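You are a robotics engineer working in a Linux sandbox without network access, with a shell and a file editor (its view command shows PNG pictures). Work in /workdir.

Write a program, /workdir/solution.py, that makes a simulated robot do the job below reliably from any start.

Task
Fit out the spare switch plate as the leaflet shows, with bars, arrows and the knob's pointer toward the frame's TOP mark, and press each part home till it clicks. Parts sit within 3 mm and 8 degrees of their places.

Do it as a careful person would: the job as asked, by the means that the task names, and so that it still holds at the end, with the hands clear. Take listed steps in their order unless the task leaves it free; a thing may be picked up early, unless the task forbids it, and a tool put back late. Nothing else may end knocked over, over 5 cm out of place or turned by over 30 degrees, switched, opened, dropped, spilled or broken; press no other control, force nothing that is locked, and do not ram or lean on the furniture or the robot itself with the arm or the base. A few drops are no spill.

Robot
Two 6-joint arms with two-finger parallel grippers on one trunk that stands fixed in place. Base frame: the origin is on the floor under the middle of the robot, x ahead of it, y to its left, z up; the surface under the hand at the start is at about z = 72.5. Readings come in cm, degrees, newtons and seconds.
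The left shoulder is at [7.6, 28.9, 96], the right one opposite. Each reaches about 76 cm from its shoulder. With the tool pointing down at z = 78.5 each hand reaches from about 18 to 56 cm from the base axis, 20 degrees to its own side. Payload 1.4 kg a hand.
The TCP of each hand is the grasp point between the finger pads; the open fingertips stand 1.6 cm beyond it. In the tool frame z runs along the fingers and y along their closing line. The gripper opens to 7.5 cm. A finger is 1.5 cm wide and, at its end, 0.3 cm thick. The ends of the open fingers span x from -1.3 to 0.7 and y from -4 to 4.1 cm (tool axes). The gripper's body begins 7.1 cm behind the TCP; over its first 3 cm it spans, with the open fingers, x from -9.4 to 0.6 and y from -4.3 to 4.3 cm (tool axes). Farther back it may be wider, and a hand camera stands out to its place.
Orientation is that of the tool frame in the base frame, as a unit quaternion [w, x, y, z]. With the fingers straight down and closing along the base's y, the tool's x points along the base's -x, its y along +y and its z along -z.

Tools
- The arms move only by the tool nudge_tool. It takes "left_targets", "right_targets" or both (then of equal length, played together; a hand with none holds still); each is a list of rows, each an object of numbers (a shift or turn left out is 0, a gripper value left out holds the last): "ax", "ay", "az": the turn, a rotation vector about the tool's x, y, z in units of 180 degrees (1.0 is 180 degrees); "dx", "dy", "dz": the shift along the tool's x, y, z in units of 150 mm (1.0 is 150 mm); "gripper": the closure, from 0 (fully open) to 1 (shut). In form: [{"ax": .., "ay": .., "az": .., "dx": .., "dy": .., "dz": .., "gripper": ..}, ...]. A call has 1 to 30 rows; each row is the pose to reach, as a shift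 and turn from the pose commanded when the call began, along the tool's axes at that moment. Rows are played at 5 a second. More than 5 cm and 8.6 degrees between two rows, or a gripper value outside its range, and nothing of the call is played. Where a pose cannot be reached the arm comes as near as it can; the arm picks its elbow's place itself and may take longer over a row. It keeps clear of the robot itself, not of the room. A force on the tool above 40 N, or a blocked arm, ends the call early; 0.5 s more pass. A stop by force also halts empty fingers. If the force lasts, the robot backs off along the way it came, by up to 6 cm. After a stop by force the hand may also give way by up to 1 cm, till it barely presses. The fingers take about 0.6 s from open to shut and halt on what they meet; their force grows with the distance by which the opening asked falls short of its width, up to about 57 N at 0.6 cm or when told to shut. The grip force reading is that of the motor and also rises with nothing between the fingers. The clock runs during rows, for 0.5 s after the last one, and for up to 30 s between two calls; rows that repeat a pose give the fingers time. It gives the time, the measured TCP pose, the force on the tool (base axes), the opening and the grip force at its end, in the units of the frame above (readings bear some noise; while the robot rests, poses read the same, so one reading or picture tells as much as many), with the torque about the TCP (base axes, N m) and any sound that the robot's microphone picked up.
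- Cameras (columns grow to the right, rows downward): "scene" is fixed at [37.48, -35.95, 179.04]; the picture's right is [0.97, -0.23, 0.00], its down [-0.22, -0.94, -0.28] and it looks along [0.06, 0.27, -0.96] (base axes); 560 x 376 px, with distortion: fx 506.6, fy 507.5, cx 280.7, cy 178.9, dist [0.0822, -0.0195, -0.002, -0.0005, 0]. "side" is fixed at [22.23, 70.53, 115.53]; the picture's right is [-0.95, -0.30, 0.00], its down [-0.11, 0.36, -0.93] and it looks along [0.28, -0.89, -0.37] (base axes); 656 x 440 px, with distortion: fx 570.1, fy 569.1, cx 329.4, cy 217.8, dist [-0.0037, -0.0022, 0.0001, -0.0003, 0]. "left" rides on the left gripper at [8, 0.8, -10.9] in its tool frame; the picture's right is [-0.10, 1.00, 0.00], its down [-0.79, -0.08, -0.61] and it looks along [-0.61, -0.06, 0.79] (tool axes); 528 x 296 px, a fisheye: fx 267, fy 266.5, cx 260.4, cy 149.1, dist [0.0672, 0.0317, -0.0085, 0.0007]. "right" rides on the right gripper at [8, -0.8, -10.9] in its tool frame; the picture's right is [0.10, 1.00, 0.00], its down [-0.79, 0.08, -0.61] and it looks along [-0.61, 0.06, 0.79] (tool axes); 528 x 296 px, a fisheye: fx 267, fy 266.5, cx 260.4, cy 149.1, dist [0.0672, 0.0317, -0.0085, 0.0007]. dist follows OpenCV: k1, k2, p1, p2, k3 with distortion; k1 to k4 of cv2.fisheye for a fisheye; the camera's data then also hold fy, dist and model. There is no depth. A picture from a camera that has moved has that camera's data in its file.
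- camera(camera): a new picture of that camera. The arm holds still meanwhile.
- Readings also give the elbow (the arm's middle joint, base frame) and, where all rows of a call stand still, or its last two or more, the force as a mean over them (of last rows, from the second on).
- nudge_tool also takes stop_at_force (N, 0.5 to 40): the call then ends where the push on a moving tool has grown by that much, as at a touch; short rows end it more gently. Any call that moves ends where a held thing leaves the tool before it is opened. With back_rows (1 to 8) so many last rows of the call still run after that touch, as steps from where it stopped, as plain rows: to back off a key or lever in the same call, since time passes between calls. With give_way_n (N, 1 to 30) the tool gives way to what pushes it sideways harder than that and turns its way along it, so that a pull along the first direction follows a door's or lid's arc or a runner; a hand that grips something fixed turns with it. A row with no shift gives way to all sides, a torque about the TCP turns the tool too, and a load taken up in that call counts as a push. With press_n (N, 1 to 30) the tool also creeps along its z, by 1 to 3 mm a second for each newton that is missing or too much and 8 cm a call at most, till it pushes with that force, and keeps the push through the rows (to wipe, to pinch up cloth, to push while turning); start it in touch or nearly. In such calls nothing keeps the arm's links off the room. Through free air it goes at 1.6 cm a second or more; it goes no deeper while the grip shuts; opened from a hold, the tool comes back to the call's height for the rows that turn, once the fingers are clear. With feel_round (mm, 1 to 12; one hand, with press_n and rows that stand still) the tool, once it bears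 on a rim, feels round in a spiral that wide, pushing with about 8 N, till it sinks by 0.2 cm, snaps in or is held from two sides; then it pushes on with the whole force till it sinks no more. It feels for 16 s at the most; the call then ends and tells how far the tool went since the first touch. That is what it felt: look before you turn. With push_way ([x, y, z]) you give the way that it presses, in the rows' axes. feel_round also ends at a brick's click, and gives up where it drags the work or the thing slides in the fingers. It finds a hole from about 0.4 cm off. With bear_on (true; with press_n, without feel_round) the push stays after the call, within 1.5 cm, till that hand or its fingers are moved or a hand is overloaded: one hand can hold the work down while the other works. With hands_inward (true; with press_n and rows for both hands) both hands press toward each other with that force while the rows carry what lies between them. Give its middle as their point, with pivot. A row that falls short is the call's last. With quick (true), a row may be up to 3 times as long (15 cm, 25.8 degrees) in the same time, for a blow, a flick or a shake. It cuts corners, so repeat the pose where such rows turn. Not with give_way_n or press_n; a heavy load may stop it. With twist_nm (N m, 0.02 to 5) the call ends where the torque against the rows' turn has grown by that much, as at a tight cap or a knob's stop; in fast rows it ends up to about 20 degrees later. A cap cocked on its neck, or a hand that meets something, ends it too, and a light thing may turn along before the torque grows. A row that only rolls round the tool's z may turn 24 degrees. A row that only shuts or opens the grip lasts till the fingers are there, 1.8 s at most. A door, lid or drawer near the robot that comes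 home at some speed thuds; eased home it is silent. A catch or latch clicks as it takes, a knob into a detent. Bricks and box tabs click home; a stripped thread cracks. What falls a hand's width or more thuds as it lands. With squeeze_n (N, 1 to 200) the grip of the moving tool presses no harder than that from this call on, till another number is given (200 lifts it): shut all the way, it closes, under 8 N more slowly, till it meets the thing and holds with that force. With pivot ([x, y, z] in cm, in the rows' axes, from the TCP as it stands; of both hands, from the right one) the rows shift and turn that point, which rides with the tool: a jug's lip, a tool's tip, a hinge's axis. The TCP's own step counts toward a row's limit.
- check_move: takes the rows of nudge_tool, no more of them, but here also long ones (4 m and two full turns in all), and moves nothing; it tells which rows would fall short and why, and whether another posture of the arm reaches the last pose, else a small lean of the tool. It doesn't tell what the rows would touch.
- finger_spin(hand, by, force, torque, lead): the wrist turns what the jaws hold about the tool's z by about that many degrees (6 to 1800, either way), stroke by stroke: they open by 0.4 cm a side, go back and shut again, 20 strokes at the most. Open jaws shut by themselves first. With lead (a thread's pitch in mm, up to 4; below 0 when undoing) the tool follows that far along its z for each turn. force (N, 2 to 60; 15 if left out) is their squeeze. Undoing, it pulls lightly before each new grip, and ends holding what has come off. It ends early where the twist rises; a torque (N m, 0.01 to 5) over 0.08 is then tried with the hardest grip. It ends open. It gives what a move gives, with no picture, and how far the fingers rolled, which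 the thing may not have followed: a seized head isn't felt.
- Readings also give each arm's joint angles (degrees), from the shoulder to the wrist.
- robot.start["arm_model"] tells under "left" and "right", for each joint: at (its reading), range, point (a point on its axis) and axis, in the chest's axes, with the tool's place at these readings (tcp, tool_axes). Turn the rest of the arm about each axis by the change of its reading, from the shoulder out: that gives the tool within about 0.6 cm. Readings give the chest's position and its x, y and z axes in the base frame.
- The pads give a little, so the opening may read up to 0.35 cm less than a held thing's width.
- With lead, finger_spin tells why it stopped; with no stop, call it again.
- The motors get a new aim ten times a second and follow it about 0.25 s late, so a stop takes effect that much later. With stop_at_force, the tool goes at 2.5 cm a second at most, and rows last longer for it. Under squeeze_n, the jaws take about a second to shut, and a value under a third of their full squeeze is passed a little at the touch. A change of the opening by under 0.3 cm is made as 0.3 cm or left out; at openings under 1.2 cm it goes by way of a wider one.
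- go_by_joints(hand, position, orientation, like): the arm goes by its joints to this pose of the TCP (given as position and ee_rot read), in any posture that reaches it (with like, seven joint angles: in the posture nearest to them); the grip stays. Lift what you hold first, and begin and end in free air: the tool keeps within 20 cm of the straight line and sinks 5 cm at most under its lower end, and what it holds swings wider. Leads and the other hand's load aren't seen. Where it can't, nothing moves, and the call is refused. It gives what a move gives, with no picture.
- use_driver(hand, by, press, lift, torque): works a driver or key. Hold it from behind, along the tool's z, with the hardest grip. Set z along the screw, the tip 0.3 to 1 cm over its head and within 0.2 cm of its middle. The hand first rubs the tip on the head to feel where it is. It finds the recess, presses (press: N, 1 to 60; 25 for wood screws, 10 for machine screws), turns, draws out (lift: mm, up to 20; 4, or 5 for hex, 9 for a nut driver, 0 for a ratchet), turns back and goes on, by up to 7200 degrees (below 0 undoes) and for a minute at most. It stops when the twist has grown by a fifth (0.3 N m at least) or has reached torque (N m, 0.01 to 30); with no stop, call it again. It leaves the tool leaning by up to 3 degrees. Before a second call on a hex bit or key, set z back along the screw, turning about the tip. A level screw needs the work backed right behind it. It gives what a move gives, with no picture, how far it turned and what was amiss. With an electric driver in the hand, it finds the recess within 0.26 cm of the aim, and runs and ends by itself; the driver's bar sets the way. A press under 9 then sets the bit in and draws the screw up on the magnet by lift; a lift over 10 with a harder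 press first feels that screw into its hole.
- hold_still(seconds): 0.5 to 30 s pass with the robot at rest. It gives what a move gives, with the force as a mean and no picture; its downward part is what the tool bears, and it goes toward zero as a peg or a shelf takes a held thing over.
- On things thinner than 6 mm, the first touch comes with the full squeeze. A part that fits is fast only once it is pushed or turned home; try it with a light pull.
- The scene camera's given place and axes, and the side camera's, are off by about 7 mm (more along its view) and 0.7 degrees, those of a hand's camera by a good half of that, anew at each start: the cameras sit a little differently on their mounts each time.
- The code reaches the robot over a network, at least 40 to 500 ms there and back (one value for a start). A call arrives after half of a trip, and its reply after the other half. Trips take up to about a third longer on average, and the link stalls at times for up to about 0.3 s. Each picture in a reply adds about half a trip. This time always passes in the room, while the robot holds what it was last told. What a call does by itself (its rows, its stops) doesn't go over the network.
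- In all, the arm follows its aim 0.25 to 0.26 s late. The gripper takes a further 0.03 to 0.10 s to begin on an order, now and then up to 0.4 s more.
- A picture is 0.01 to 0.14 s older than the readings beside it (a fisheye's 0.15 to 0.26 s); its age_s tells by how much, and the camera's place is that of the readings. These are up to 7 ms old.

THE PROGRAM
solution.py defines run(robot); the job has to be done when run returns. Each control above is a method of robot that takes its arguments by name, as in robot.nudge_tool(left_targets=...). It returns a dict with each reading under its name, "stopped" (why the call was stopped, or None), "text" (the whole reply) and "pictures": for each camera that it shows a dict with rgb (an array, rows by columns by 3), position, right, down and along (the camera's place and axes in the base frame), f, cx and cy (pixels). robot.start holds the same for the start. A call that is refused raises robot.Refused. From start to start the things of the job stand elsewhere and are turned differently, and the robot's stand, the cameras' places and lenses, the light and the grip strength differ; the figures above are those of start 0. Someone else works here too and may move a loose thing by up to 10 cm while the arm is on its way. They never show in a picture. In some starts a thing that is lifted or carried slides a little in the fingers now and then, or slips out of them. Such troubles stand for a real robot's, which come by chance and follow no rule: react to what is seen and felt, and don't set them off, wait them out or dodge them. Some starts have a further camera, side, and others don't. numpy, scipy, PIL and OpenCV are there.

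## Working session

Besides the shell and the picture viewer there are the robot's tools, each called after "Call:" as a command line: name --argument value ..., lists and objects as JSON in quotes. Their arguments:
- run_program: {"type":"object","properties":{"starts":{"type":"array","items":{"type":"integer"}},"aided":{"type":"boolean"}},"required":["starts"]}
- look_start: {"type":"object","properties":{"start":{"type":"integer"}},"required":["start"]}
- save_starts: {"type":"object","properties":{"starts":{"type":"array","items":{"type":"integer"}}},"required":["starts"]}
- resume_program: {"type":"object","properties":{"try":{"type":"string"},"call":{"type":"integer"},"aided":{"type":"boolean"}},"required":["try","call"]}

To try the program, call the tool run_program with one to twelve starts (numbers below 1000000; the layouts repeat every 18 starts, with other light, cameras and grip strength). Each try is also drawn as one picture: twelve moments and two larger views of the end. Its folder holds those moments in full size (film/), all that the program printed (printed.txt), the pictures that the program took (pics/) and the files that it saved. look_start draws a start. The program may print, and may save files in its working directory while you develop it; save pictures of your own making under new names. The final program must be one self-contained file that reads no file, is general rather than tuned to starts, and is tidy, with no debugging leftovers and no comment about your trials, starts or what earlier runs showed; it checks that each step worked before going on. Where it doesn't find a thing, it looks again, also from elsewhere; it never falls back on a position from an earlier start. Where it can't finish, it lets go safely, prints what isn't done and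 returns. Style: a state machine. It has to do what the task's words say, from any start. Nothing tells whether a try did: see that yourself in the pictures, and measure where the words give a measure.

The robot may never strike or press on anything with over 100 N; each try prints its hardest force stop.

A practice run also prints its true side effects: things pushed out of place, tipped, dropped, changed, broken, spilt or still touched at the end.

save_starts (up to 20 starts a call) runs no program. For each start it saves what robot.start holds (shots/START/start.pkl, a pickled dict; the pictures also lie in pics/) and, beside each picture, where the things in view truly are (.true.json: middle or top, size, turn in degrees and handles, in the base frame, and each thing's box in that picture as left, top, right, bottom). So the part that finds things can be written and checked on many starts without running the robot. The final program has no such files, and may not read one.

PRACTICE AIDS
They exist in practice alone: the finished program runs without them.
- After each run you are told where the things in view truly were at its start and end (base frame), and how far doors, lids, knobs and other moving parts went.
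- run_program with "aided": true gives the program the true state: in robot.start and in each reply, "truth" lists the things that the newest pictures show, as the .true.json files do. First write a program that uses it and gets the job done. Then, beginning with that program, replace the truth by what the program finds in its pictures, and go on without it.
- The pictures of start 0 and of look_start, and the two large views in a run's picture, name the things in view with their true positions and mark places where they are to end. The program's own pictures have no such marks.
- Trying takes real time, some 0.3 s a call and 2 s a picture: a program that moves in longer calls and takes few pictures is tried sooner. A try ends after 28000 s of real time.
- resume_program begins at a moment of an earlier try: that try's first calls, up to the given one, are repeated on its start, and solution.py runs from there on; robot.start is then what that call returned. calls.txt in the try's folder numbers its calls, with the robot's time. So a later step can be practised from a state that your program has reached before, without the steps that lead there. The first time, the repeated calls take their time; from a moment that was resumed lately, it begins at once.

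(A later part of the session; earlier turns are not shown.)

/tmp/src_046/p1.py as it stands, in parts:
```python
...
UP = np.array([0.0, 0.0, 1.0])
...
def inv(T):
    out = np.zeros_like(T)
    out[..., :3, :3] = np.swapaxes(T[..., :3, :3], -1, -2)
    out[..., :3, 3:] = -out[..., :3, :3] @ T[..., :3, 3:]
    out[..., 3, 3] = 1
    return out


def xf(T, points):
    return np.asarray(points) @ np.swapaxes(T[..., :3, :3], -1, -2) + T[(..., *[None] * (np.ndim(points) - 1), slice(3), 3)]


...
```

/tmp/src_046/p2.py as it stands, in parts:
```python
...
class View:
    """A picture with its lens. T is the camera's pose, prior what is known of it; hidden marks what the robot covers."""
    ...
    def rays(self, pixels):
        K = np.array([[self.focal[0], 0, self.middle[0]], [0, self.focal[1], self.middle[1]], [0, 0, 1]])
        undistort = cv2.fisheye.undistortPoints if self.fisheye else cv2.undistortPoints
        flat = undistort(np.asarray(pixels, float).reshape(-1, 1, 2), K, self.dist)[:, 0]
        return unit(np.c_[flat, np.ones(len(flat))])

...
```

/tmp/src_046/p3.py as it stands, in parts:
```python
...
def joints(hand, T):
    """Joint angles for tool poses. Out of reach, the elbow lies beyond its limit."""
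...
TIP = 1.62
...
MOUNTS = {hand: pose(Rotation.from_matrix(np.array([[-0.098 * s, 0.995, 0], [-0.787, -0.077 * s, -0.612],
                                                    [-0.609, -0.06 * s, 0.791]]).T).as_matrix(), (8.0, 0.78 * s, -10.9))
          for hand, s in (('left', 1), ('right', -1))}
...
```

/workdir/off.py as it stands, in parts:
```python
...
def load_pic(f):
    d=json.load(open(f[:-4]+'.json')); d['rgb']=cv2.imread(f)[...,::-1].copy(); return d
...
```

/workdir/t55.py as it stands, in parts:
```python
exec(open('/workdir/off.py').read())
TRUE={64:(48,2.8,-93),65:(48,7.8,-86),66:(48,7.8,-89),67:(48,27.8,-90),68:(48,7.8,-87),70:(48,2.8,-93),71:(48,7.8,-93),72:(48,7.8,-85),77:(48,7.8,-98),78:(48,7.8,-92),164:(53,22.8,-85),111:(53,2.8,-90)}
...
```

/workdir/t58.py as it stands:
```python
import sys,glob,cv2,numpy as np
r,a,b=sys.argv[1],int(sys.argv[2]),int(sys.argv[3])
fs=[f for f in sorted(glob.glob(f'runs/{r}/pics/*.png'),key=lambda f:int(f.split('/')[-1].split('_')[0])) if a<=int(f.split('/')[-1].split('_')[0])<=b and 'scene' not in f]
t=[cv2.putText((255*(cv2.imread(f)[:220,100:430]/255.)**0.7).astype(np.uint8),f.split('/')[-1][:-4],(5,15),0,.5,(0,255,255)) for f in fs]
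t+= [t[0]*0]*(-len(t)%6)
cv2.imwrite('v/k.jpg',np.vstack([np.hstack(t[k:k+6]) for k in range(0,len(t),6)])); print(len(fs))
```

Call:
run_program --starts '[199,202,205,206,207,213,200,201,203,198,210,214]'

```text
start 199: the program ran to its end; ended at 2070 s after 1271 calls; force stops 0; side effects: none; picture: runs/046_start199/film.png
truly, at the start (base frame, cm): socket module middle [40.5, -20.4, 74.1], turned 91.0 degrees; fan regulator middle [43.8, 22.1, 74.5], turned -97.0 degrees; blank module middle [45.6, -42.4, 73.5], turned -137.0 degrees; blue switch module middle [47.0, -12.3, 73.5], turned 58.0 degrees; blue barred rocker middle [66.0, -40.8, 74.6], turned -77.0 degrees; yellow switch module middle [49.6, -28.4, 73.5], turned 82.0 degrees; yellow barred rocker middle [63.6, -30.6, 74.6], turned -77.0 degrees; red switch module middle [61.8, -21.1, 73.5], turned -140.0 degrees; red barred rocker middle [64.8, -35.7, 74.6], turned -77.0 degrees; regulator knob middle [37.2, 1.1, 73.2], turned -98.0 degrees; socket guard middle [54.5, -15.0, 73.6], turned 136.0 degrees; plate cover middle [66.7, -0.5, 75.7], turned -92.0 degrees; rocker board middle [64.8, -35.7, 73.5], turned -77.0 degrees
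truly, at the end (base frame, cm): socket module middle [53.0, 9.5, 75.7], turned -90.0 degrees; fan regulator middle [53.0, 2.8, 76.2], turned -90.0 degrees; blank module middle [53.0, -5.1, 75.7], turned 90.0 degrees; blue switch module middle [53.0, 6.2, 75.9], turned 91.0 degrees; blue barred rocker middle [53.0, 6.1, 77.7], turned -88.0 degrees; yellow switch module middle [53.0, -0.6, 75.9], turned 90.0 degrees; yellow barred rocker middle [53.0, -0.6, 77.7], turned -89.0 degrees; red switch module middle [53.0, -2.8, 75.9], turned -90.0 degrees; red barred rocker middle [53.0, -2.8, 77.7], turned -91.0 degrees; regulator knob middle [53.0, 2.8, 78.1], turned -90.0 degrees; socket guard middle [53.0, 9.5, 77.7], turned -90.0 degrees; plate cover middle [53.0, 2.8, 76.9], turned -90.0 degrees
socket: stopped in row 5 (right hand): the held thing left the tool; the commanded pose is now the measured one
The switch plate is fitted out.

start 202: the program ran to its end; ended at 1852 s after 1069 calls; force stops 0; side effects: none; picture: runs/046_start202/film.png
truly, at the start (base frame, cm): socket module middle [45.4, -14.7, 74.1], turned -114.0 degrees; fan regulator middle [49.7, 22.7, 74.5], turned -161.0 degrees; blank module middle [37.5, -31.6, 73.5], turned -94.0 degrees; blue switch module middle [67.2, -12.5, 73.5], turned -43.0 degrees; blue barred rocker middle [67.4, -36.6, 74.6], turned -97.0 degrees; yellow switch module middle [48.0, -30.7, 73.5], turned 150.0 degrees; yellow barred rocker middle [68.6, -26.3, 74.6], turned -97.0 degrees; red switch module middle [33.3, -12.1, 73.5], turned -28.0 degrees; red barred rocker middle [68.0, -31.4, 74.6], turned -97.0 degrees; regulator knob middle [55.8, 18.4, 73.2], turned -14.0 degrees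; socket guard middle [33.3, -40.6, 73.6], turned -178.0 degrees; plate cover middle [62.1, 7.4, 75.7], turned -96.0 degrees; cover rest middle [62.1, 7.4, 73.9], turned -96.0 degrees
truly, at the end (base frame, cm): socket module middle [48.0, 9.5, 75.7], turned -90.0 degrees; fan regulator middle [48.0, 2.8, 76.2], turned -90.0 degrees; blank module middle [48.0, -5.1, 75.7], turned -90.0 degrees; blue switch module middle [48.0, 6.2, 75.9], turned 90.0 degrees; blue barred rocker middle [48.0, 6.2, 77.7], turned -90.0 degrees; yellow switch module middle [48.0, -0.6, 75.9], turned 90.0 degrees; yellow barred rocker middle [48.0, -0.6, 77.7], turned -91.0 degrees; red switch module middle [48.0, -2.8, 75.9], turned -90.0 degrees; red barred rocker middle [48.0, -2.8, 77.7], turned -91.0 degrees; regulator knob middle [48.0, 2.8, 78.1], turned -89.0 degrees; socket guard middle [48.0, 9.5, 77.7], turned -89.0 degrees; plate cover middle [48.0, 2.8, 76.9], turned -90.0 degrees
The switch plate is fitted out.

start 205: the program ran to its end; ended at 1617 s after 991 calls; force stops 0; side effects: none; picture: runs/046_start205/film.png
truly, at the start (base frame, cm): socket module middle [38.7, 15.4, 74.1], turned -156.0 degrees; fan regulator middle [31.1, 19.3, 74.5], turned 146.0 degrees; blank module middle [63.2, -19.4, 73.5], turned 82.0 degrees; blue switch module middle [44.8, -10.7, 73.5], turned -50.0 degrees; blue barred rocker middle [55.6, -29.7, 74.6], turned -88.0 degrees; yellow switch module middle [39.0, -1.1, 73.5], turned 16.0 degrees; yellow barred rocker middle [55.3, -19.3, 74.6], turned -88.0 degrees; red switch module middle [36.8, -12.3, 73.5], turned -12.0 degrees; red barred rocker middle [55.4, -24.5, 74.6], turned -88.0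 degrees; regulator knob middle [70.7, 3.7, 73.2], turned -46.0 degrees; socket guard middle [38.4, 7.0, 73.6], turned -127.0 degrees; plate cover middle [59.1, 19.5, 75.7], turned -84.0 degrees; cream towel middle [61.4, -53.7, 74.3], its own corners [[50.8, -58.3, 73.0], [59.9, -61.4, 73.0], [73.3, -65.0, 72.9], [52.8, -54.1, 78.2]], 32% lying open; cover rest middle [59.1, 19.5, 73.9], turned -84.0 degrees; rocker board middle [55.4, -24.5, 73.5], turned -88.0 degrees
truly, at the end (base frame, cm): socket module middle [48.0, 19.5, 75.7], turned -90.0 degrees; fan regulator middle [48.0, 12.8, 76.2], turned -90.0 degrees; blank module middle [48.0, 4.9, 75.7], turned -90.0 degrees; blue switch module middle [48.0, 16.2, 75.9], turned 91.0 degrees; blue barred rocker middle [48.0, 16.2, 77.7], turned -89.0 degrees; yellow switch module middle [48.0, 9.4, 75.9], turned -89.0 degrees; yellow barred rocker middle [48.0, 9.4, 77.7], turned -88.0 degrees; red switch module middle [48.0, 7.2, 75.9], turned -91.0 degrees; red barred rocker middle [48.0, 7.2, 77.7], turned -90.0 degrees; regulator knob middle [48.0, 12.8, 78.1], turned -89.0 degrees; socket guard middle [48.0, 19.5, 77.7], turned -89.0 degrees; plate cover middle [48.0, 12.8, 76.9], turned -90.0 degrees
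The switch plate is fitted out.

start 206: the program ran to its end; ended at 1580 s after 938 calls; force stops 0; side effects: none; picture: runs/046_start206/film.png
truly, at the start (base frame, cm): socket module middle [32.0, 6.3, 74.1], turned -116.0 degrees; fan regulator middle [45.5, 33.7, 74.5], turned 99.0 degrees; blank module middle [41.8, -22.5, 73.5], turned 87.0 degrees; blue switch module middle [58.0, 6.9, 73.5], turned 173.0 degrees; blue barred rocker middle [60.5, -15.0, 74.6], turned -85.0 degrees; yellow switch module middle [61.9, -24.6, 73.5], turned 30.0 degrees; yellow barred rocker middle [59.7, -4.7, 74.6], turned -85.0 degrees; red switch module middle [49.5, -7.1, 73.5], turned 116.0 degrees; red barred rocker middle [60.1, -9.8, 74.6], turned -85.0 degrees; regulator knob middle [27.6, 17.5, 73.2], turned -19.0 degrees; socket guard middle [43.7, 0.1, 73.6], turned -42.0 degrees; plate cover middle [61.5, 27.0, 75.7], turned -92.0 degrees; cream towel middle [61.4, -48.7, 74.3], its own corners [[50.8, -53.3, 73.0], [60.0, -56.4, 73.0], [73.3, -60.0, 72.9], [52.8, -49.1, 78.2]], 32% lying open; cover rest middle [61.5, 27.0, 73.9], turned -92.0 degrees
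truly, at the end (base frame, cm): socket module middle [48.0, 24.5, 75.7], turned -90.0 degrees; fan regulator middle [48.0, 17.8, 76.2], turned -90.0 degrees; blank module middle [48.0, 9.9, 75.7], turned -90.0 degrees; blue switch module middle [48.0, 21.2, 75.9], turned 91.0 degrees; blue barred rocker middle [48.0, 21.2, 77.7], turned -90.0 degrees; yellow switch module middle [48.0, 14.4, 75.9], turned 91.0 degrees; yellow barred rocker middle [48.0, 14.4, 77.7], turned -90.0 degrees; red switch module middle [48.0, 12.2, 75.9], turned -91.0 degrees; red barred rocker middle [48.0, 12.2, 77.7], turned -91.0 degrees; regulator knob middle [48.0, 17.8, 78.1], turned -89.0 degrees; socket guard middle [48.0, 24.6, 77.7], turned -88.0 degrees; plate cover middle [48.0, 17.8, 76.9], turned -90.0 degrees
The switch plate is fitted out.

start 207: the program ran to its end; ended at 1712 s after 988 calls; force stops 0; side effects: none; picture: runs/046_start207/film.png
truly, at the start (base frame, cm): socket module middle [37.8, 9.5, 74.1], turned 118.0 degrees; fan regulator middle [54.6, 30.0, 74.5], turned -115.0 degrees; blank module middle [41.0, -21.8, 73.5], turned 110.0 degrees; blue switch module middle [38.3, -6.4, 73.5], turned 89.0 degrees; blue barred rocker middle [56.7, -33.0, 74.6], turned -109.0 degrees; yellow switch module middle [36.9, -31.9, 73.5], turned -164.0 degrees; yellow barred rocker middle [60.1, -23.1, 74.6], turned -109.0 degrees; red switch module middle [32.6, -14.2, 73.5], turned -110.0 degrees; red barred rocker middle [58.4, -28.0, 74.6], turned -109.0 degrees; regulator knob middle [48.0, 26.5, 73.2], turned 127.0 degrees; socket guard middle [55.2, -15.0, 73.6], turned -22.0 degrees; plate cover middle [59.3, 7.7, 75.7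], turned -89.0 degrees; cream towel middle [61.4, -58.7, 74.3], its own corners [[50.8, -63.3, 73.0], [59.9, -66.4, 73.0], [73.3, -70.0, 72.9], [52.8, -59.1, 78.2]], 32% lying open; cover rest middle [59.3, 7.7, 73.9], turned -89.0 degrees; rocker board middle [58.4, -28.0, 73.5], turned -109.0 degrees
truly, at the end (base frame, cm): socket module middle [48.0, 14.5, 75.7], turned -90.0 degrees; fan regulator middle [48.0, 7.8, 76.2], turned -90.0 degrees; blank module middle [48.0, -0.1, 75.7], turned -90.0 degrees; blue switch module middle [48.0, 11.2, 75.9], turned -89.0 degrees; blue barred rocker middle [48.0, 11.2, 77.7], turned -89.0 degrees; yellow switch module middle [48.0, 4.4, 75.9], turned 90.0 degrees; yellow barred rocker middle [48.0, 4.4, 77.7], turned -89.0 degrees; red switch module middle [48.0, 2.2, 75.9], turned -91.0 degrees; red barred rocker middle [48.0, 2.2, 77.7], turned -90.0 degrees; regulator knob middle [48.0, 7.8, 78.1], turned -92.0 degrees; socket guard middle [48.0, 14.5, 77.7], turned -90.0 degrees; plate cover middle [48.0, 7.8, 76.9], turned -90.0 degrees
The switch plate is fitted out.

start 213: the program ran to its end; ended at 1424 s after 877 calls; force stops 0; side effects: none; picture: runs/046_start213/film.png
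truly, at the start (base frame, cm): socket module middle [33.0, -16.9, 74.1], turned -19.0 degrees; fan regulator middle [41.0, 13.4, 74.5], turned 37.0 degrees; blank module middle [29.6, -32.4, 73.5], turned 152.0 degrees; blue switch module middle [30.1, -9.1, 73.5], turned 39.0 degrees; blue barred rocker middle [58.5, -38.7, 74.6], turned -110.0 degrees; yellow switch module middle [42.7, -19.9, 73.5], turned -83.0 degrees; yellow barred rocker middle [62.0, -29.0, 74.6], turned -110.0 degrees; red switch module middle [45.3, -31.0, 73.5], turned -52.0 degrees; red barred rocker middle [60.2, -33.8, 74.6], turned -110.0 degrees; regulator knob middle [55.5, 16.9, 73.2], turned -94.0 degrees; socket guard middle [67.2, -20.8, 73.6], turned -36.0 degrees; plate cover middle [62.1, -2.1, 75.7], turned -85.0 degrees; rocker board middle [60.2, -33.8, 73.5], turned -110.0 degrees; cover rest middle [62.1, -2.1, 73.9], turned -85.0 degrees
truly, at the end (base frame, cm): socket module middle [48.0, 4.5, 75.7], turned -90.0 degrees; fan regulator middle [48.0, -2.2, 76.2], turned -90.0 degrees; blank module middle [48.0, -10.1, 75.7], turned -90.0 degrees; blue switch module middle [48.0, 1.2, 75.9], turned 90.0 degrees; blue barred rocker middle [48.0, 1.2, 77.7], turned -89.0 degrees; yellow switch module middle [48.0, -5.6, 75.9], turned -90.0 degrees; yellow barred rocker middle [48.0, -5.6, 77.7], turned -90.0 degrees; red switch module middle [48.0, -7.8, 75.9], turned -91.0 degrees; red barred rocker middle [48.0, -7.8, 77.7], turned -91.0 degrees; regulator knob middle [48.0, -2.2, 78.1], turned -92.0 degrees; socket guard middle [48.0, 4.5, 77.7], turned -90.0 degrees; plate cover middle [48.0, -2.2, 76.9], turned -90.0 degrees
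The switch plate is fitted out.

start 200: the program ran to its end; ended at 1190 s after 582 calls; force stops 0; side effects: none; picture: runs/046_start200/film.png
truly, at the start (base frame, cm): socket module middle [50.1, -19.2, 74.1], turned 60.0 degrees; fan regulator middle [41.4, 19.8, 74.5], turned 29.0 degrees; blank module middle [73.0, 8.1, 73.5], turned -178.0 degrees; blue switch module middle [43.3, 4.2, 73.5], turned -85.0 degrees; blue barred rocker middle [70.2, -13.6, 74.6], turned -65.0 degrees; yellow switch module middle [74.5, 20.0, 73.5], turned 49.0 degrees; yellow barred rocker middle [65.9, -4.1, 74.6], turned -65.0 degrees; red switch module middle [58.9, 3.6, 73.5], turned -57.0 degrees; red barred rocker middle [68.1, -8.9, 74.6], turned -65.0 degrees; regulator knob middle [33.9, 20.8, 73.2], turned -62.0 degrees; socket guard middle [46.0, 10.9, 73.6], turned -60.0 degrees; plate cover middle [64.3, 24.4, 75.7], turned -86.0 degrees; cover rest middle [64.3, 24.4, 73.9], turned -86.0 degrees; rocker board middle [68.1, -8.9, 73.5], turned -65.0 degrees
truly, at the end (base frame, cm): socket module middle [53.0, 29.5, 75.7], turned -90.0 degrees; fan regulator middle [53.0, 22.8, 76.2], turned -90.0 degrees; blank module middle [73.0, 8.1, 73.5], turned -178.0 degrees; blue switch module middle [53.0, 26.1, 75.9], turned -90.0 degrees; blue barred rocker middle [70.2, -13.6, 74.6], turned -65.0 degrees; yellow switch module middle [82.2, 40.1, 73.5], turned 20.0 degrees; yellow barred rocker middle [65.9, -4.1, 74.6], turned -65.0 degrees; red switch module middle [58.9, 3.6, 73.5], turned -57.0 degrees; red barred rocker middle [68.1, -8.9, 74.6], turned -65.0 degrees; regulator knob middle [33.9, 20.8, 73.2], turned -62.0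 degrees; socket guard middle [46.0, 10.9, 73.6], turned -60.0 degrees; plate cover middle [63.9, 24.4, 75.7], turned -85.0 degrees
yellow switch: no hand can reach it
yellow switch: no hand can reach it
yellow switch: no hand can reach it
yellow switch: no hand can reach it
yellow switch: no hand can reach it
yellow switch: no hand can reach it
yellow switch: no hand can reach it
yellow switch: no hand can reach it
yellow switch: no hand can reach it
yellow switch: no hand can reach it
yellow switch: no hand can reach it
yellow switch: no hand can reach it
yellow switch: no hand can reach it
yellow switch: no hand can reach it
yellow switch: no hand can reach it
yellow switch: no hand can reach it
yellow switch: no hand can reach it
yellow switch: no hand can reach it
yellow switch: no hand can reach it
yellow switch: no hand can reach it
yellow switch: no hand can reach it
Not fitted: yellow switch, red switch, blank, cover, blue rocker, yellow rocker, red rocker, guard, knob

start 201: the program ran to its end; ended at 1883 s after 1159 calls; force stops 0; side effects: none; picture: runs/046_start201/film.png
truly, at the start (base frame, cm): socket module middle [53.8, -17.2, 74.1], turned -89.0 degrees; fan regulator middle [43.0, -2.2, 74.5], turned -136.0 degrees; blank module middle [57.8, -25.5, 73.5], turned 16.0 degrees; blue switch module middle [34.0, -18.8, 73.5], turned -40.0 degrees; blue barred rocker middle [64.9, -34.6, 74.6], turned -96.0 degrees; yellow switch module middle [50.0, -27.7, 73.5], turned -50.0 degrees; yellow barred rocker middle [66.0, -24.3, 74.6], turned -96.0 degrees; red switch module middle [36.4, -41.2, 73.5], turned 45.0 degrees; red barred rocker middle [65.4, -29.4, 74.6], turned -96.0 degrees; regulator knob middle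 [48.1, 26.9, 73.2], turned -166.0 degrees; socket guard middle [60.5, -10.7, 73.6], turned -150.0 degrees; plate cover middle [64.1, 6.7, 75.7], turned -85.0 degrees
truly, at the end (base frame, cm): socket module middle [53.0, 9.5, 75.7], turned -90.0 degrees; fan regulator middle [53.0, 2.8, 76.2], turned -90.0 degrees; blank module middle [53.0, -5.1, 75.8], turned -90.0 degrees; blue switch module middle [53.0, 6.2, 75.9], turned -90.0 degrees; blue barred rocker middle [53.0, 6.2, 77.7], turned -89.0 degrees; yellow switch module middle [53.0, -0.6, 75.9], turned -89.0 degrees; yellow barred rocker middle [53.0, -0.6, 77.7], turned -88.0 degrees; red switch module middle [53.0, -2.8, 75.9], turned -90.0 degrees; red barred rocker middle [53.0, -2.8, 77.7], turned -90.0 degrees; regulator knob middle [53.0, 2.8, 78.1], turned -89.0 degrees; socket guard middle [53.0, 9.5, 77.7], turned -90.0 degrees; plate cover middle [53.0, 2.8, 76.9], turned -90.0 degrees
The switch plate is fitted out.

start 203: the program ran to its end; ended at 1798 s after 1052 calls; force stops 0; side effects: none; picture: runs/046_start203/film.png
truly, at the start (base frame, cm): socket module middle [36.1, 12.4, 74.1], turned 35.0 degrees; fan regulator middle [41.2, 22.1, 74.5], turned -151.0 degrees; blank module middle [42.6, -15.4, 73.5], turned 121.0 degrees; blue switch module middle [58.1, -33.5, 73.5], turned -90.0 degrees; blue barred rocker middle [56.4, -22.4, 74.6], turned -118.0 degrees; yellow switch module middle [32.3, -9.0, 73.5], turned 47.0 degrees; yellow barred rocker middle [61.2, -13.1, 74.6], turned -118.0 degrees; red switch module middle [39.1, -0.5, 73.5], turned -97.0 degrees; red barred rocker middle [58.8, -17.7, 74.6], turned -118.0 degrees; regulator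 knob middle [34.2, 21.5, 73.2], turned 173.0 degrees; socket guard middle [45.1, -36.1, 73.6], turned 11.0 degrees; plate cover middle [59.6, 6.1, 75.7], turned -94.0 degrees; cover rest middle [59.6, 6.1, 73.9], turned -94.0 degrees; cream towel middle [61.4, -58.7, 74.3], its own corners [[50.8, -63.3, 73.0], [60.0, -66.4, 73.0], [73.3, -70.0, 72.9], [52.8, -59.1, 78.2]], 32% lying open
truly, at the end (base frame, cm): socket module middle [48.0, 14.5, 75.7], turned -90.0 degrees; fan regulator middle [48.0, 7.8, 76.2], turned -91.0 degrees; blank module middle [48.0, -0.1, 75.7], turned -90.0 degrees; blue switch module middle [48.0, 11.2, 75.9], turned 90.0 degrees; blue barred rocker middle [48.0, 11.2, 77.7], turned -89.0 degrees; yellow switch module middle [48.0, 4.4, 75.9], turned -90.0 degrees; yellow barred rocker middle [48.0, 4.4, 77.7], turned -90.0 degrees; red switch module middle [48.0, 2.2, 75.9], turned 89.0 degrees; red barred rocker middle [48.0, 2.2, 77.7], turned -90.0 degrees; regulator knob middle [48.0, 7.8, 78.1], turned -88.0 degrees; socket guard middle [48.0, 14.6, 77.7], turned -89.0 degrees; plate cover middle [48.0, 7.8, 76.9], turned -90.0 degrees
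The switch plate is fitted out.

start 198: the program ran to its end; ended at 1815 s after 1017 calls; force stops 0; side effects: none; picture: runs/046_start198/film.png
truly, at the start (base frame, cm): socket module middle [68.8, -11.0, 74.1], turned -146.0 degrees; fan regulator middle [50.2, 25.2, 74.5], turned 58.0 degrees; blank module middle [50.5, -18.2, 73.5], turned 106.0 degrees; blue switch module middle [31.9, -9.7, 73.5], turned 118.0 degrees; blue barred rocker middle [61.3, -34.3, 74.6], turned -75.0 degrees; yellow switch module middle [59.7, -16.2, 73.5], turned -145.0 degrees; yellow barred rocker middle [58.5, -24.3, 74.6], turned -75.0 degrees; red switch module middle [37.6, -25.4, 73.5], turned -12.0 degrees; red barred rocker middle [59.9, -29.3, 74.6], turned -75.0 degrees; regulator knob middle [39.6, -0.6, 73.2], turned -130.0 degrees; socket guard middle [47.3, -36.2, 73.6], turned -168.0 degrees; plate cover middle [63.3, 7.1, 75.7], turned -81.0 degrees; cream towel middle [61.4, -58.7, 74.3], its own corners [[50.8, -63.3, 73.0], [59.9, -66.4, 73.0], [73.3, -70.0, 72.9], [52.8, -59.1, 78.2]], 32% lying open; cover rest middle [63.3, 7.1, 73.9], turned -81.0 degrees
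truly, at the end (base frame, cm): socket module middle [48.0, 14.5, 75.7], turned -90.0 degrees; fan regulator middle [48.0, 7.8, 76.2], turned -90.0 degrees; blank module middle [48.0, -0.1, 75.7], turned -90.0 degrees; blue switch module middle [48.0, 11.1, 75.9], turned -89.0 degrees; blue barred rocker middle [48.0, 11.1, 77.7], turned -89.0 degrees; yellow switch module middle [48.0, 4.4, 75.9], turned -90.0 degrees; yellow barred rocker middle [48.0, 4.4, 77.7], turned -90.0 degrees; red switch module middle [48.0, 2.2, 75.9], turned -90.0 degrees; red barred rocker middle [48.0, 2.2, 77.7], turned -91.0 degrees; regulator knob middle [48.0, 7.8, 78.1], turned -89.0 degrees; socket guard middle [48.0, 14.5, 77.7], turned -89.0 degrees; plate cover middle [48.0, 7.8, 76.9], turned -90.0 degrees
regulator: stopped in row 7 (left hand): the held thing left the tool; the commanded pose is now the measured one
The switch plate is fitted out.

start 210: the program ran to its end; ended at 1730 s after 991 calls; force stops 1, the hardest at 40 N; side effects: none; picture: runs/046_start210/film.png
truly, at the start (base frame, cm): socket module middle [61.3, -37.0, 74.1], turned 53.0 degrees; fan regulator middle [34.5, 5.2, 74.5], turned 138.0 degrees; blank module middle [64.1, -12.7, 73.5], turned 119.0 degrees; blue switch module middle [30.5, -13.1, 73.5], turned -89.0 degrees; blue barred rocker middle [52.1, -35.8, 74.6], turned -84.0 degrees; yellow switch module middle [69.5, -31.5, 73.5], turned 42.0 degrees; yellow barred rocker middle [51.0, -25.5, 74.6], turned -84.0 degrees; red switch module middle [42.3, -14.8, 73.5], turned 53.0 degrees; red barred rocker middle [51.6, -30.6, 74.6], turned -84.0 degrees; regulator knob middle [45.6, 35.8, 73.2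], turned 12.0 degrees; socket guard middle [60.9, -5.4, 73.6], turned 36.0 degrees; plate cover middle [63.0, 11.6, 75.7], turned -95.0 degrees; cover rest middle [63.0, 11.6, 73.9], turned -95.0 degrees; cream towel middle [61.4, -58.7, 74.3], its own corners [[50.8, -63.3, 73.0], [60.0, -66.4, 73.0], [73.3, -70.0, 72.9], [52.8, -59.1, 78.2]], 32% lying open; rocker board middle [51.6, -30.6, 73.5], turned -84.0 degrees
truly, at the end (base frame, cm): socket module middle [48.0, 14.5, 75.7], turned -90.0 degrees; fan regulator middle [48.0, 7.8, 76.2], turned -90.0 degrees; blank module middle [48.0, -0.1, 75.7], turned -90.0 degrees; blue switch module middle [48.0, 11.2, 75.9], turned 90.0 degrees; blue barred rocker middle [48.0, 11.2, 77.7], turned -90.0 degrees; yellow switch module middle [48.0, 4.4, 75.9], turned -90.0 degrees; yellow barred rocker middle [48.0, 4.4, 77.7], turned -91.0 degrees; red switch module middle [48.0, 2.2, 75.9], turned -91.0 degrees; red barred rocker middle [48.0, 2.2, 77.7], turned -91.0 degrees; regulator knob middle [48.0, 7.8, 78.1], turned -89.0 degrees; socket guard middle [48.0, 14.6, 77.7], turned -88.0 degrees; plate cover middle [48.0, 7.8, 76.9], turned -90.0 degrees
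The switch plate is fitted out.

start 214: the program ran to its end; ended at 1730 s after 948 calls; force stops 0; side effects: none; picture: runs/046_start214/film.png
truly, at the start (base frame, cm): socket module middle [52.3, -33.9, 74.1], turned 98.0 degrees; fan regulator middle [37.8, 0.0, 74.5], turned -28.0 degrees; blank module middle [44.0, -21.9, 73.5], turned -75.0 degrees; blue switch module middle [36.3, -13.9, 73.5], turned 32.0 degrees; blue barred rocker middle [62.8, -36.4, 74.6], turned -90.0 degrees; yellow switch module middle [59.5, -18.9, 73.5], turned -160.0 degrees; yellow barred rocker middle [62.8, -26.0, 74.6], turned -90.0 degrees; red switch module middle [73.5, -32.9, 73.5], turned 1.0 degrees; red barred rocker middle [62.8, -31.2, 74.6], turned -90.0 degrees; regulator knob middle [43.0, 20.3, 73.2], turned 150.0 degrees; socket guard middle [52.0, -16.3, 73.6], turned -54.0 degrees; plate cover middle [61.3, 4.8, 75.7], turned -92.0 degrees; cover rest middle [61.3, 4.8, 73.9], turned -92.0 degrees; cream towel middle [61.4, -63.7, 74.3], its own corners [[50.8, -68.3, 73.0], [59.9, -71.4, 73.0], [73.3, -75.0, 72.9], [52.8, -64.1, 78.2]], 32% lying open
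truly, at the end (base frame, cm): socket module middle [48.0, 9.5, 75.7], turned -90.0 degrees; fan regulator middle [48.0, 2.8, 76.2], turned -90.0 degrees; blank module middle [48.0, -5.1, 75.7], turned -90.0 degrees; blue switch module middle [48.0, 6.2, 75.9], turned 91.0 degrees; blue barred rocker middle [48.0, 6.2, 77.7], turned -89.0 degrees; yellow switch module middle [48.0, -0.6, 75.9], turned 90.0 degrees; yellow barred rocker middle [48.0, -0.6, 77.7], turned -91.0 degrees; red switch module middle [48.0, -2.8, 75.9], turned -90.0 degrees; red barred rocker middle [48.0, -2.8, 77.7], turned -90.0 degrees; regulator knob middle [48.0, 2.8, 78.1], turned -88.0 degrees; socket guard middle [48.0, 9.5, 77.7], turned -89.0 degrees; plate cover middle [48.0, 2.8, 76.9], turned -90.0 degrees
The switch plate is fitted out.
```

```bash
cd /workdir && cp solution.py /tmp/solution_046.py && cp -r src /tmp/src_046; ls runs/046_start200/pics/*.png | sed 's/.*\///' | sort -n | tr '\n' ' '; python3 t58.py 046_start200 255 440
```

```text
000_left.png 000_right.png 000_scene.png 000_side.png 003_left.png 007_left.png 011_left.png 014_right.png 018_right.png 022_right.png 027_scene.png 031_left.png 035_left.png 039_left.png 043_left.png 051_right.png 055_right.png 059_right.png 063_right.png 065_scene.png 069_right.png 076_right.png 087_right.png 091_right.png 102_left.png 109_left.png 119_left.png 124_left.png 126_left.png 131_left.png 135_left.png 142_left.png 155_left.png 157_scene.png 161_left.png 167_left.png 176_left.png 179_left.png 181_left.png 186_left.png 190_left.png 197_left.png 209_left.png 211_scene.png 214_left.png 219_left.png 229_left.png 233_left.png 235_left.png 242_left.png 247_left.png 250_left.png 253_left.png 255_left.png 260_left.png 265_left.png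 268_left.png 272_left.png 274_left.png 278_left.png 283_left.png 287_left.png 290_left.png 293_left.png 297_left.png 303_left.png 307_left.png 311_left.png 320_left.png 325_left.png 334_left.png 337_left.png 339_left.png 343_left.png 347_left.png 354_left.png 366_left.png 368_scene.png 371_left.png 377_left.png 389_left.png 395_left.png 409_left.png 415_left.png 427_left.png 433_left.png 445_left.png 451_left.png 460_left.png 465_left.png 475_left.png 480_left.png 492_left.png 499_left.png 511_left.png 513_scene.png 516_left.png 518_scene.png 521_left.png 524_scene.png 527_left.png 530_scene.png 533_left.png 535_scene.png 538_left.png 540_scene.png 543_left.png 545_scene.png 548_left.png 550_scene.png 553_left.png 555_scene.png 558_left.png 560_scene.png 563_left.png 565_scene.png 568_left.png 570_scene.png 573_left.png 575_scene.png 578_left.png 581_scene.png 584_left.png 586_scene.png 589_left.png 591_scene.png 594_left.png 596_scene.png 599_left.png 601_scene.png 604_left.png 606_scene.png 609_left.png 614_left.png 625_left.png 627_scene.png 630_left.png 632_scene.png 32
```

View /workdir/v/k.jpg

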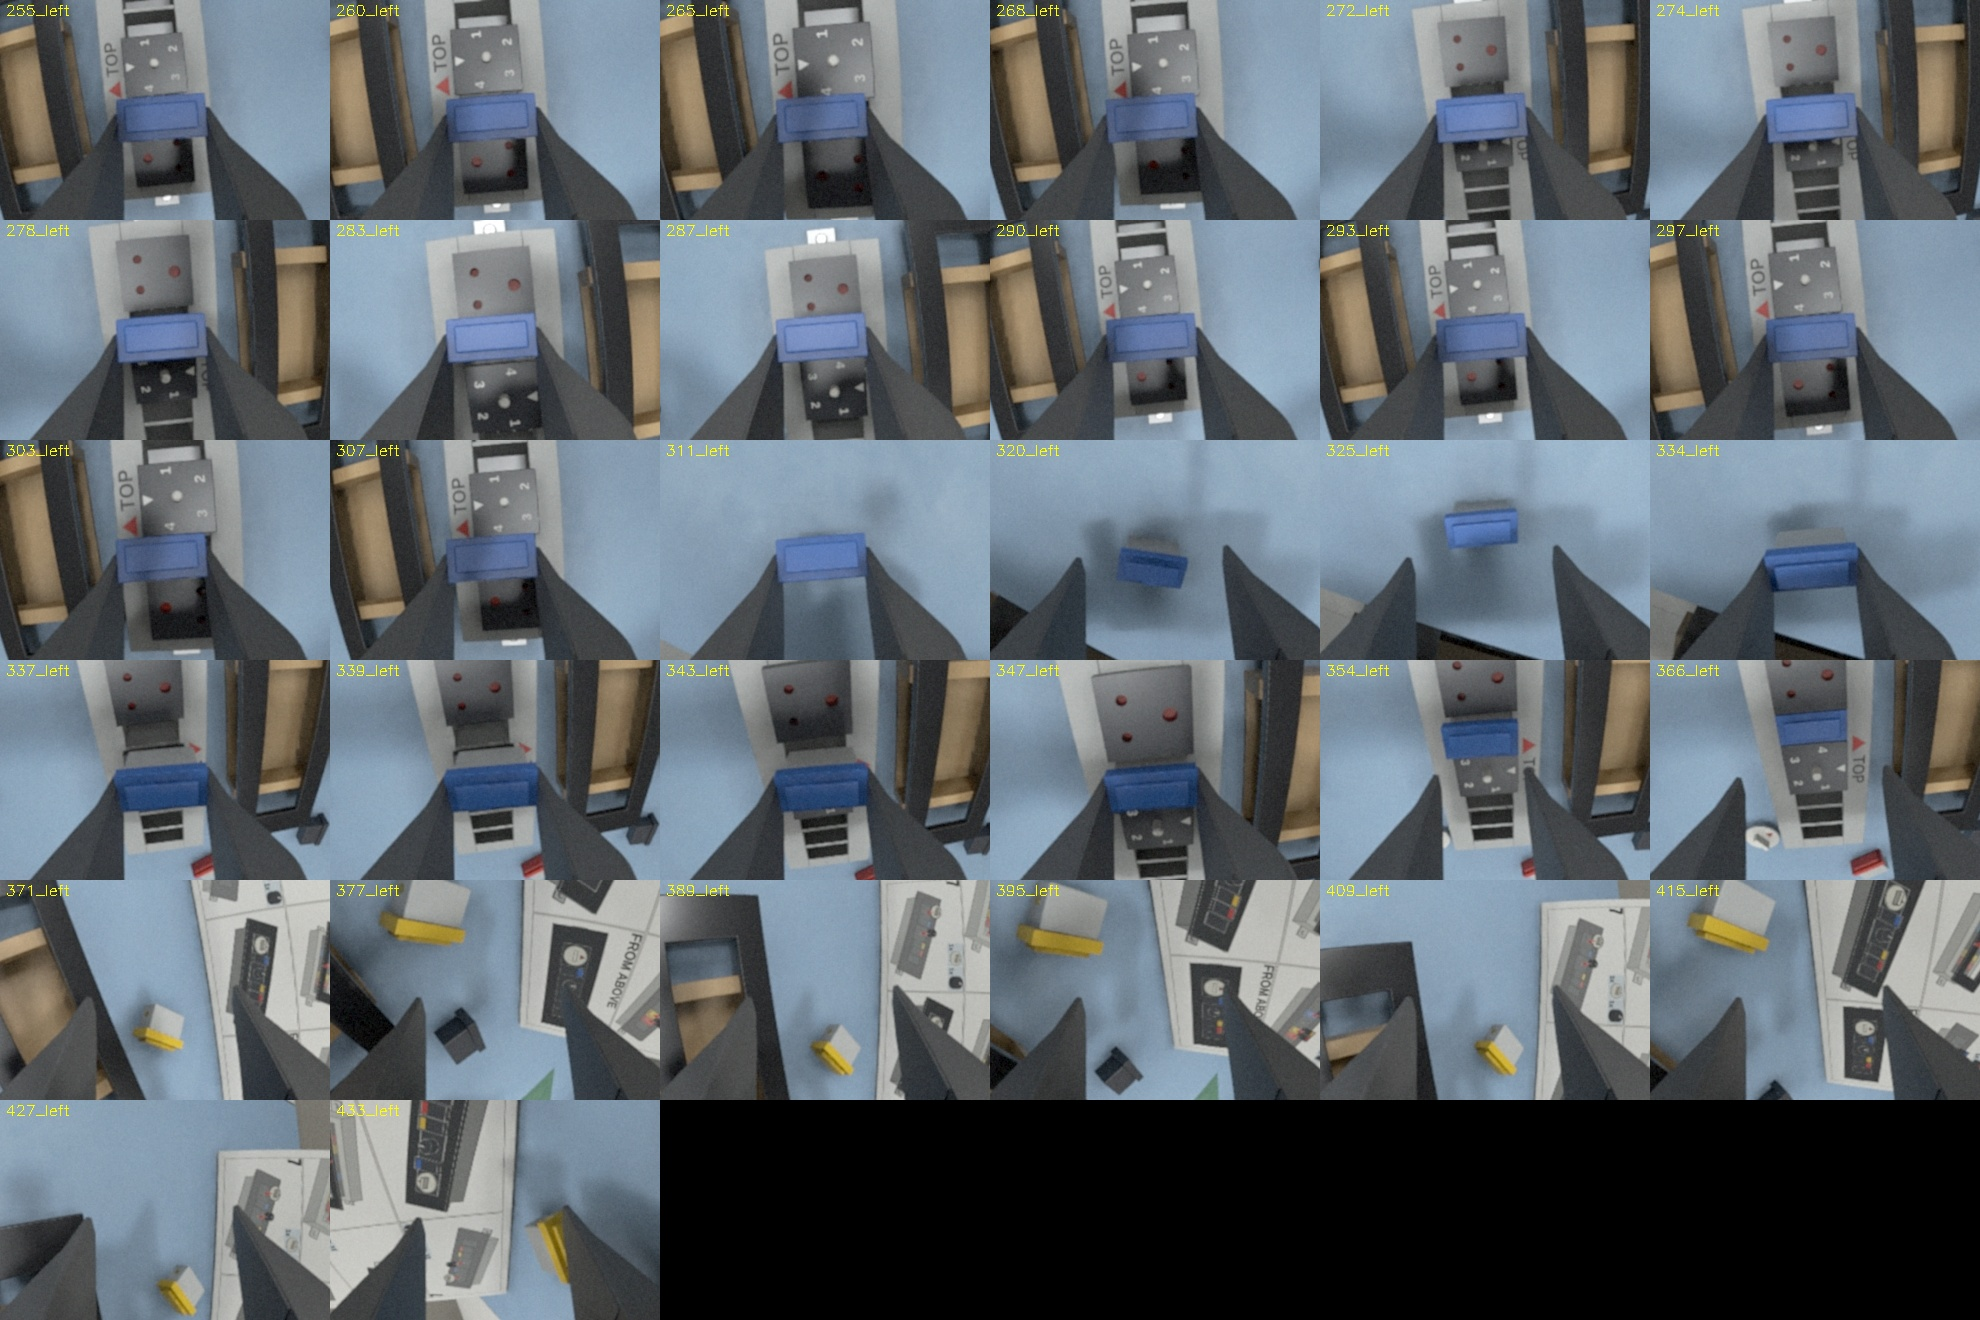

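View /workdir/runs/046_start200/film.png

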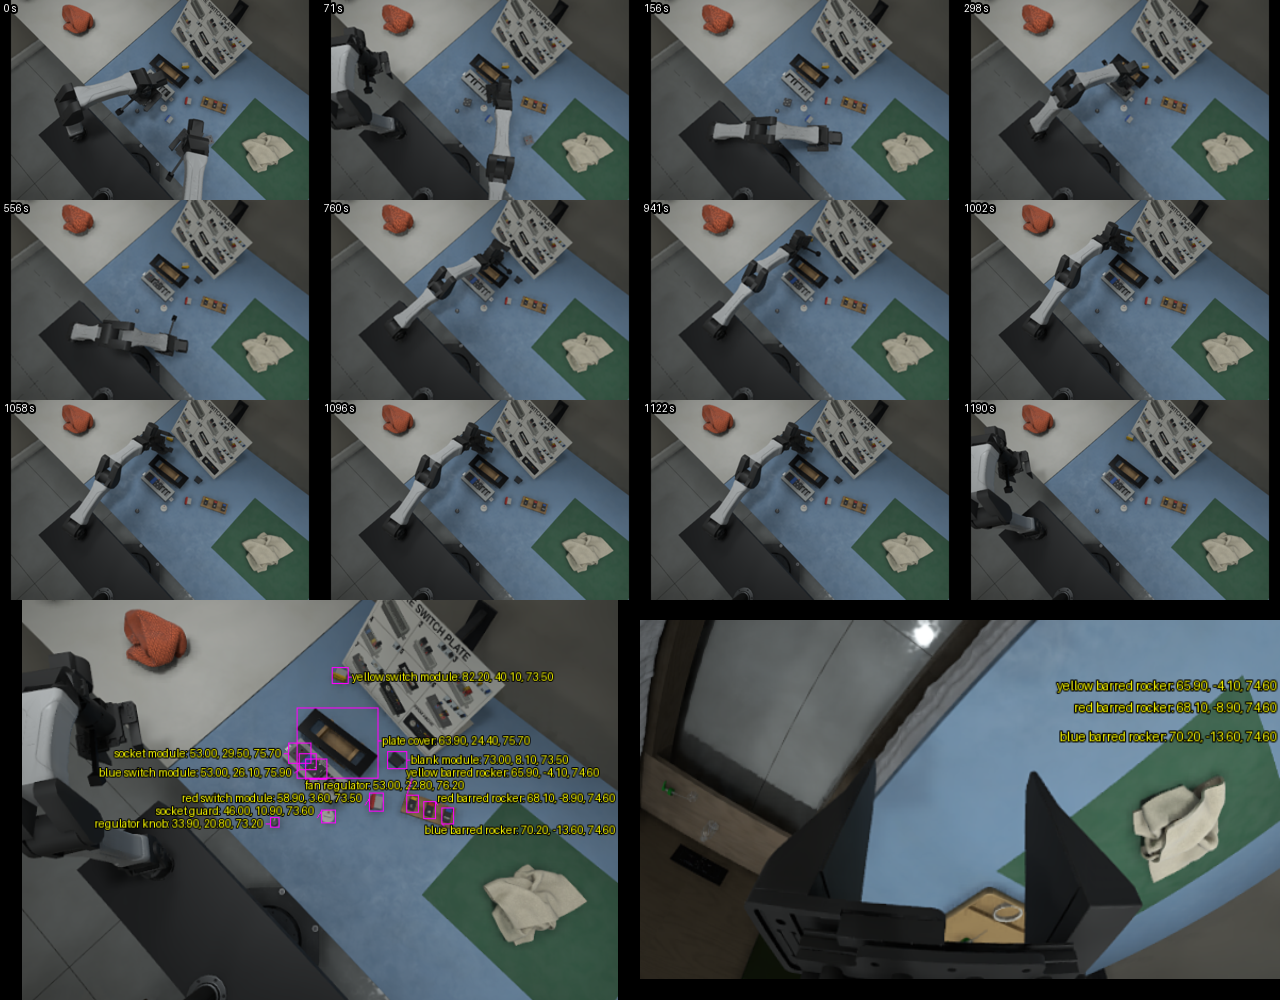

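```bash
cd /workdir && cat > t59.py <<'E'
exec(open('/workdir/off.py').read())
r=sys.argv[1]; t=[]
for n in sys.argv[2:]:
    f=f'/workdir/runs/{r}/pics/{n}_left.png'; v=View(load_pic(f)); im=v.image
    m=(im[...,0]>im[...,2]*2.2+10)&(im[...,1]>im[...,2]*1.9+10)
    k,lab,st,c=cv2.connectedComponentsWithStats(m.astype(np.uint8)); 
    T=v.T@inv(MOUNTS['left'])
    if k>1:
        j=1+st[1:,4].argmax(); ray=v.T[:3,:3]@v.rays(c[j])[0]; p=v.T[:3,3]+ray*(73.8-v.T[2,3])/ray[2]
    print(n,'yellow',p.round(1),'tip',xf(T,TIP*UP).round(1),'z',T[:3,2].round(2),'y',T[:3,1].round(2),joints('left',T).round(0))
    t.append(cv2.putText(cv2.imread(f),n,(5,15),0,.5,(0,255,255)))
t+= [t[0]*0]*(-len(t)%4)
cv2.imwrite('/workdir/v/k.jpg',np.vstack([np.hstack(t[k:k+4]) for k in range(0,len(t),4)]))
E
python3 t59.py 046_start200 371 377 389 395 409 415 427 433 445 451 460 465 475 480 492 499 511 609 614 625
```

```text
371 yellow [73.9 19.2 73.8] tip [69.1 24.3 82.6] z [ 0.67  0.33 -0.66] y [ 0.74 -0.22  0.64] [-17.  62.  64.  14.  31.  90.]
377 yellow [74.3 19.2 73.8] tip [74.2 16.2 79.1] z [ 0.59 -0.33 -0.74] y [ 0.75 -0.1   0.65] [-12.  76.  36.  27. -11.  87.]
389 yellow [75.3 22.9 73.8] tip [68.3 28.8 82.3] z [ 0.57  0.49 -0.67] y [ 0.77 -0.03  0.64] [-15.  69.  49.  29.  38.  78.]
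395 yellow [75.8 23.  73.8] tip [76.6 19.6 79.4] z [ 0.62 -0.34 -0.71] y [ 0.69 -0.19  0.7 ] [ -8.  80.  29.  28. -14.  95.]
409 yellow [76.4 26.4 73.8] tip [69.2 32.4 82.2] z [ 0.56  0.48 -0.67] y [ 0.77 -0.02  0.63] [-11.  69.  51.  26.  35.  81.]
415 yellow [77.  26.7 73.8] tip [77.  23.2 79.7] z [ 0.68 -0.23 -0.69] y [ 0.68 -0.14  0.72] [-7. 77. 37. 21. -9. 93.]
427 yellow [77.4 27.9 73.8] tip [70.1 35.9 82.3] z [ 0.56  0.48 -0.67] y [ 0.77 -0.02  0.64] [-7. 70. 49. 24. 33. 85.]
433 yellow [78.4 28.  73.8] tip [79.2 24.1 78.3] z [ 0.82  0.13 -0.56] y [-0.57  0.04 -0.82] [ -4.  79.  42.   3.  11. -90.]
445 yellow [79.  32.9 73.8] tip [74.3 36.8 80.1] z [ 0.65  0.16 -0.75] y [ 0.76 -0.03  0.65] [-0. 73. 42. 24.  9. 91.]
451 yellow [79.4 33.4 73.8] tip [79.1 29.3 79.1] z [ 0.82 -0.16 -0.55] y [0.56 0.09 0.82] [-2. 77. 45.  1. -8. 84.]
460 yellow [80.1 36.8 73.8] tip [75.8 41.2 79.7] z [ 0.68  0.15 -0.72] y [ 0.73 -0.22  0.65] [  4.  75.  42.  19.   6. 106.]
465 yellow [80.7 36.5 73.8] tip [79.9 33.3 79.2] z [ 0.87 -0.12 -0.48] y [0.48 0.48 0.74] [ 2. 80. 39. -0. -8. 62.]
475 yellow [80.6 38.1 73.8] tip [76.7 41.8 80.4] z [ 0.69  0.16 -0.71] y [ 0.72 -0.23  0.65] [  5.  79.  33.  23.   6. 107.]
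480 yellow [80.9 38.3 73.8] tip [80.2 34.6 79.3] z [ 0.81 -0.3  -0.51] y [ 0.49 -0.13  0.86] [  6.  81.  40.   2. -23. 101.]
492 yellow [80.8 38.7 73.8] tip [75.2 42.3 82.4] z [ 0.68  0.32 -0.65] y [ 0.73 -0.23  0.64] [  2.  73.  45.  15.  17. 106.]
499 yellow [80.9 38.7 73.8] tip [80.8 34.9 79.2] z [ 0.82  0.3  -0.48] y [-0.47 -0.12 -0.87] [  3.  82.  40.  -2.  15. -95.]
511 yellow [81.3 39.3 73.8] tip [74.7 38.6 81.3] z [ 0.74 -0.16 -0.66] y [-0.67 -0.34 -0.66] [ 16.  73.  45.  16. -21. -99.]
609 yellow [81.5 39.6 73.8] tip [76.8 33.5 81.2] z [ 0.74 -0.17 -0.65] y [-0.66 -0.34 -0.67] [  11.   77.   40.   16.  -17. -103.]
614 yellow [81.7 40.2 73.8] tip [80.7 36.7 79.2] z [ 0.88 -0.11 -0.47] y [0.48 0.19 0.86] [  4.  82.  39.  -3. -10.  81.]
625 yellow [81.7 39.9 73.8] tip [75.6 44.  82. ] z [ 0.68  0.32 -0.66] y [ 0.73 -0.23  0.64] [  4.  75.  41.  17.  16. 107.]
```

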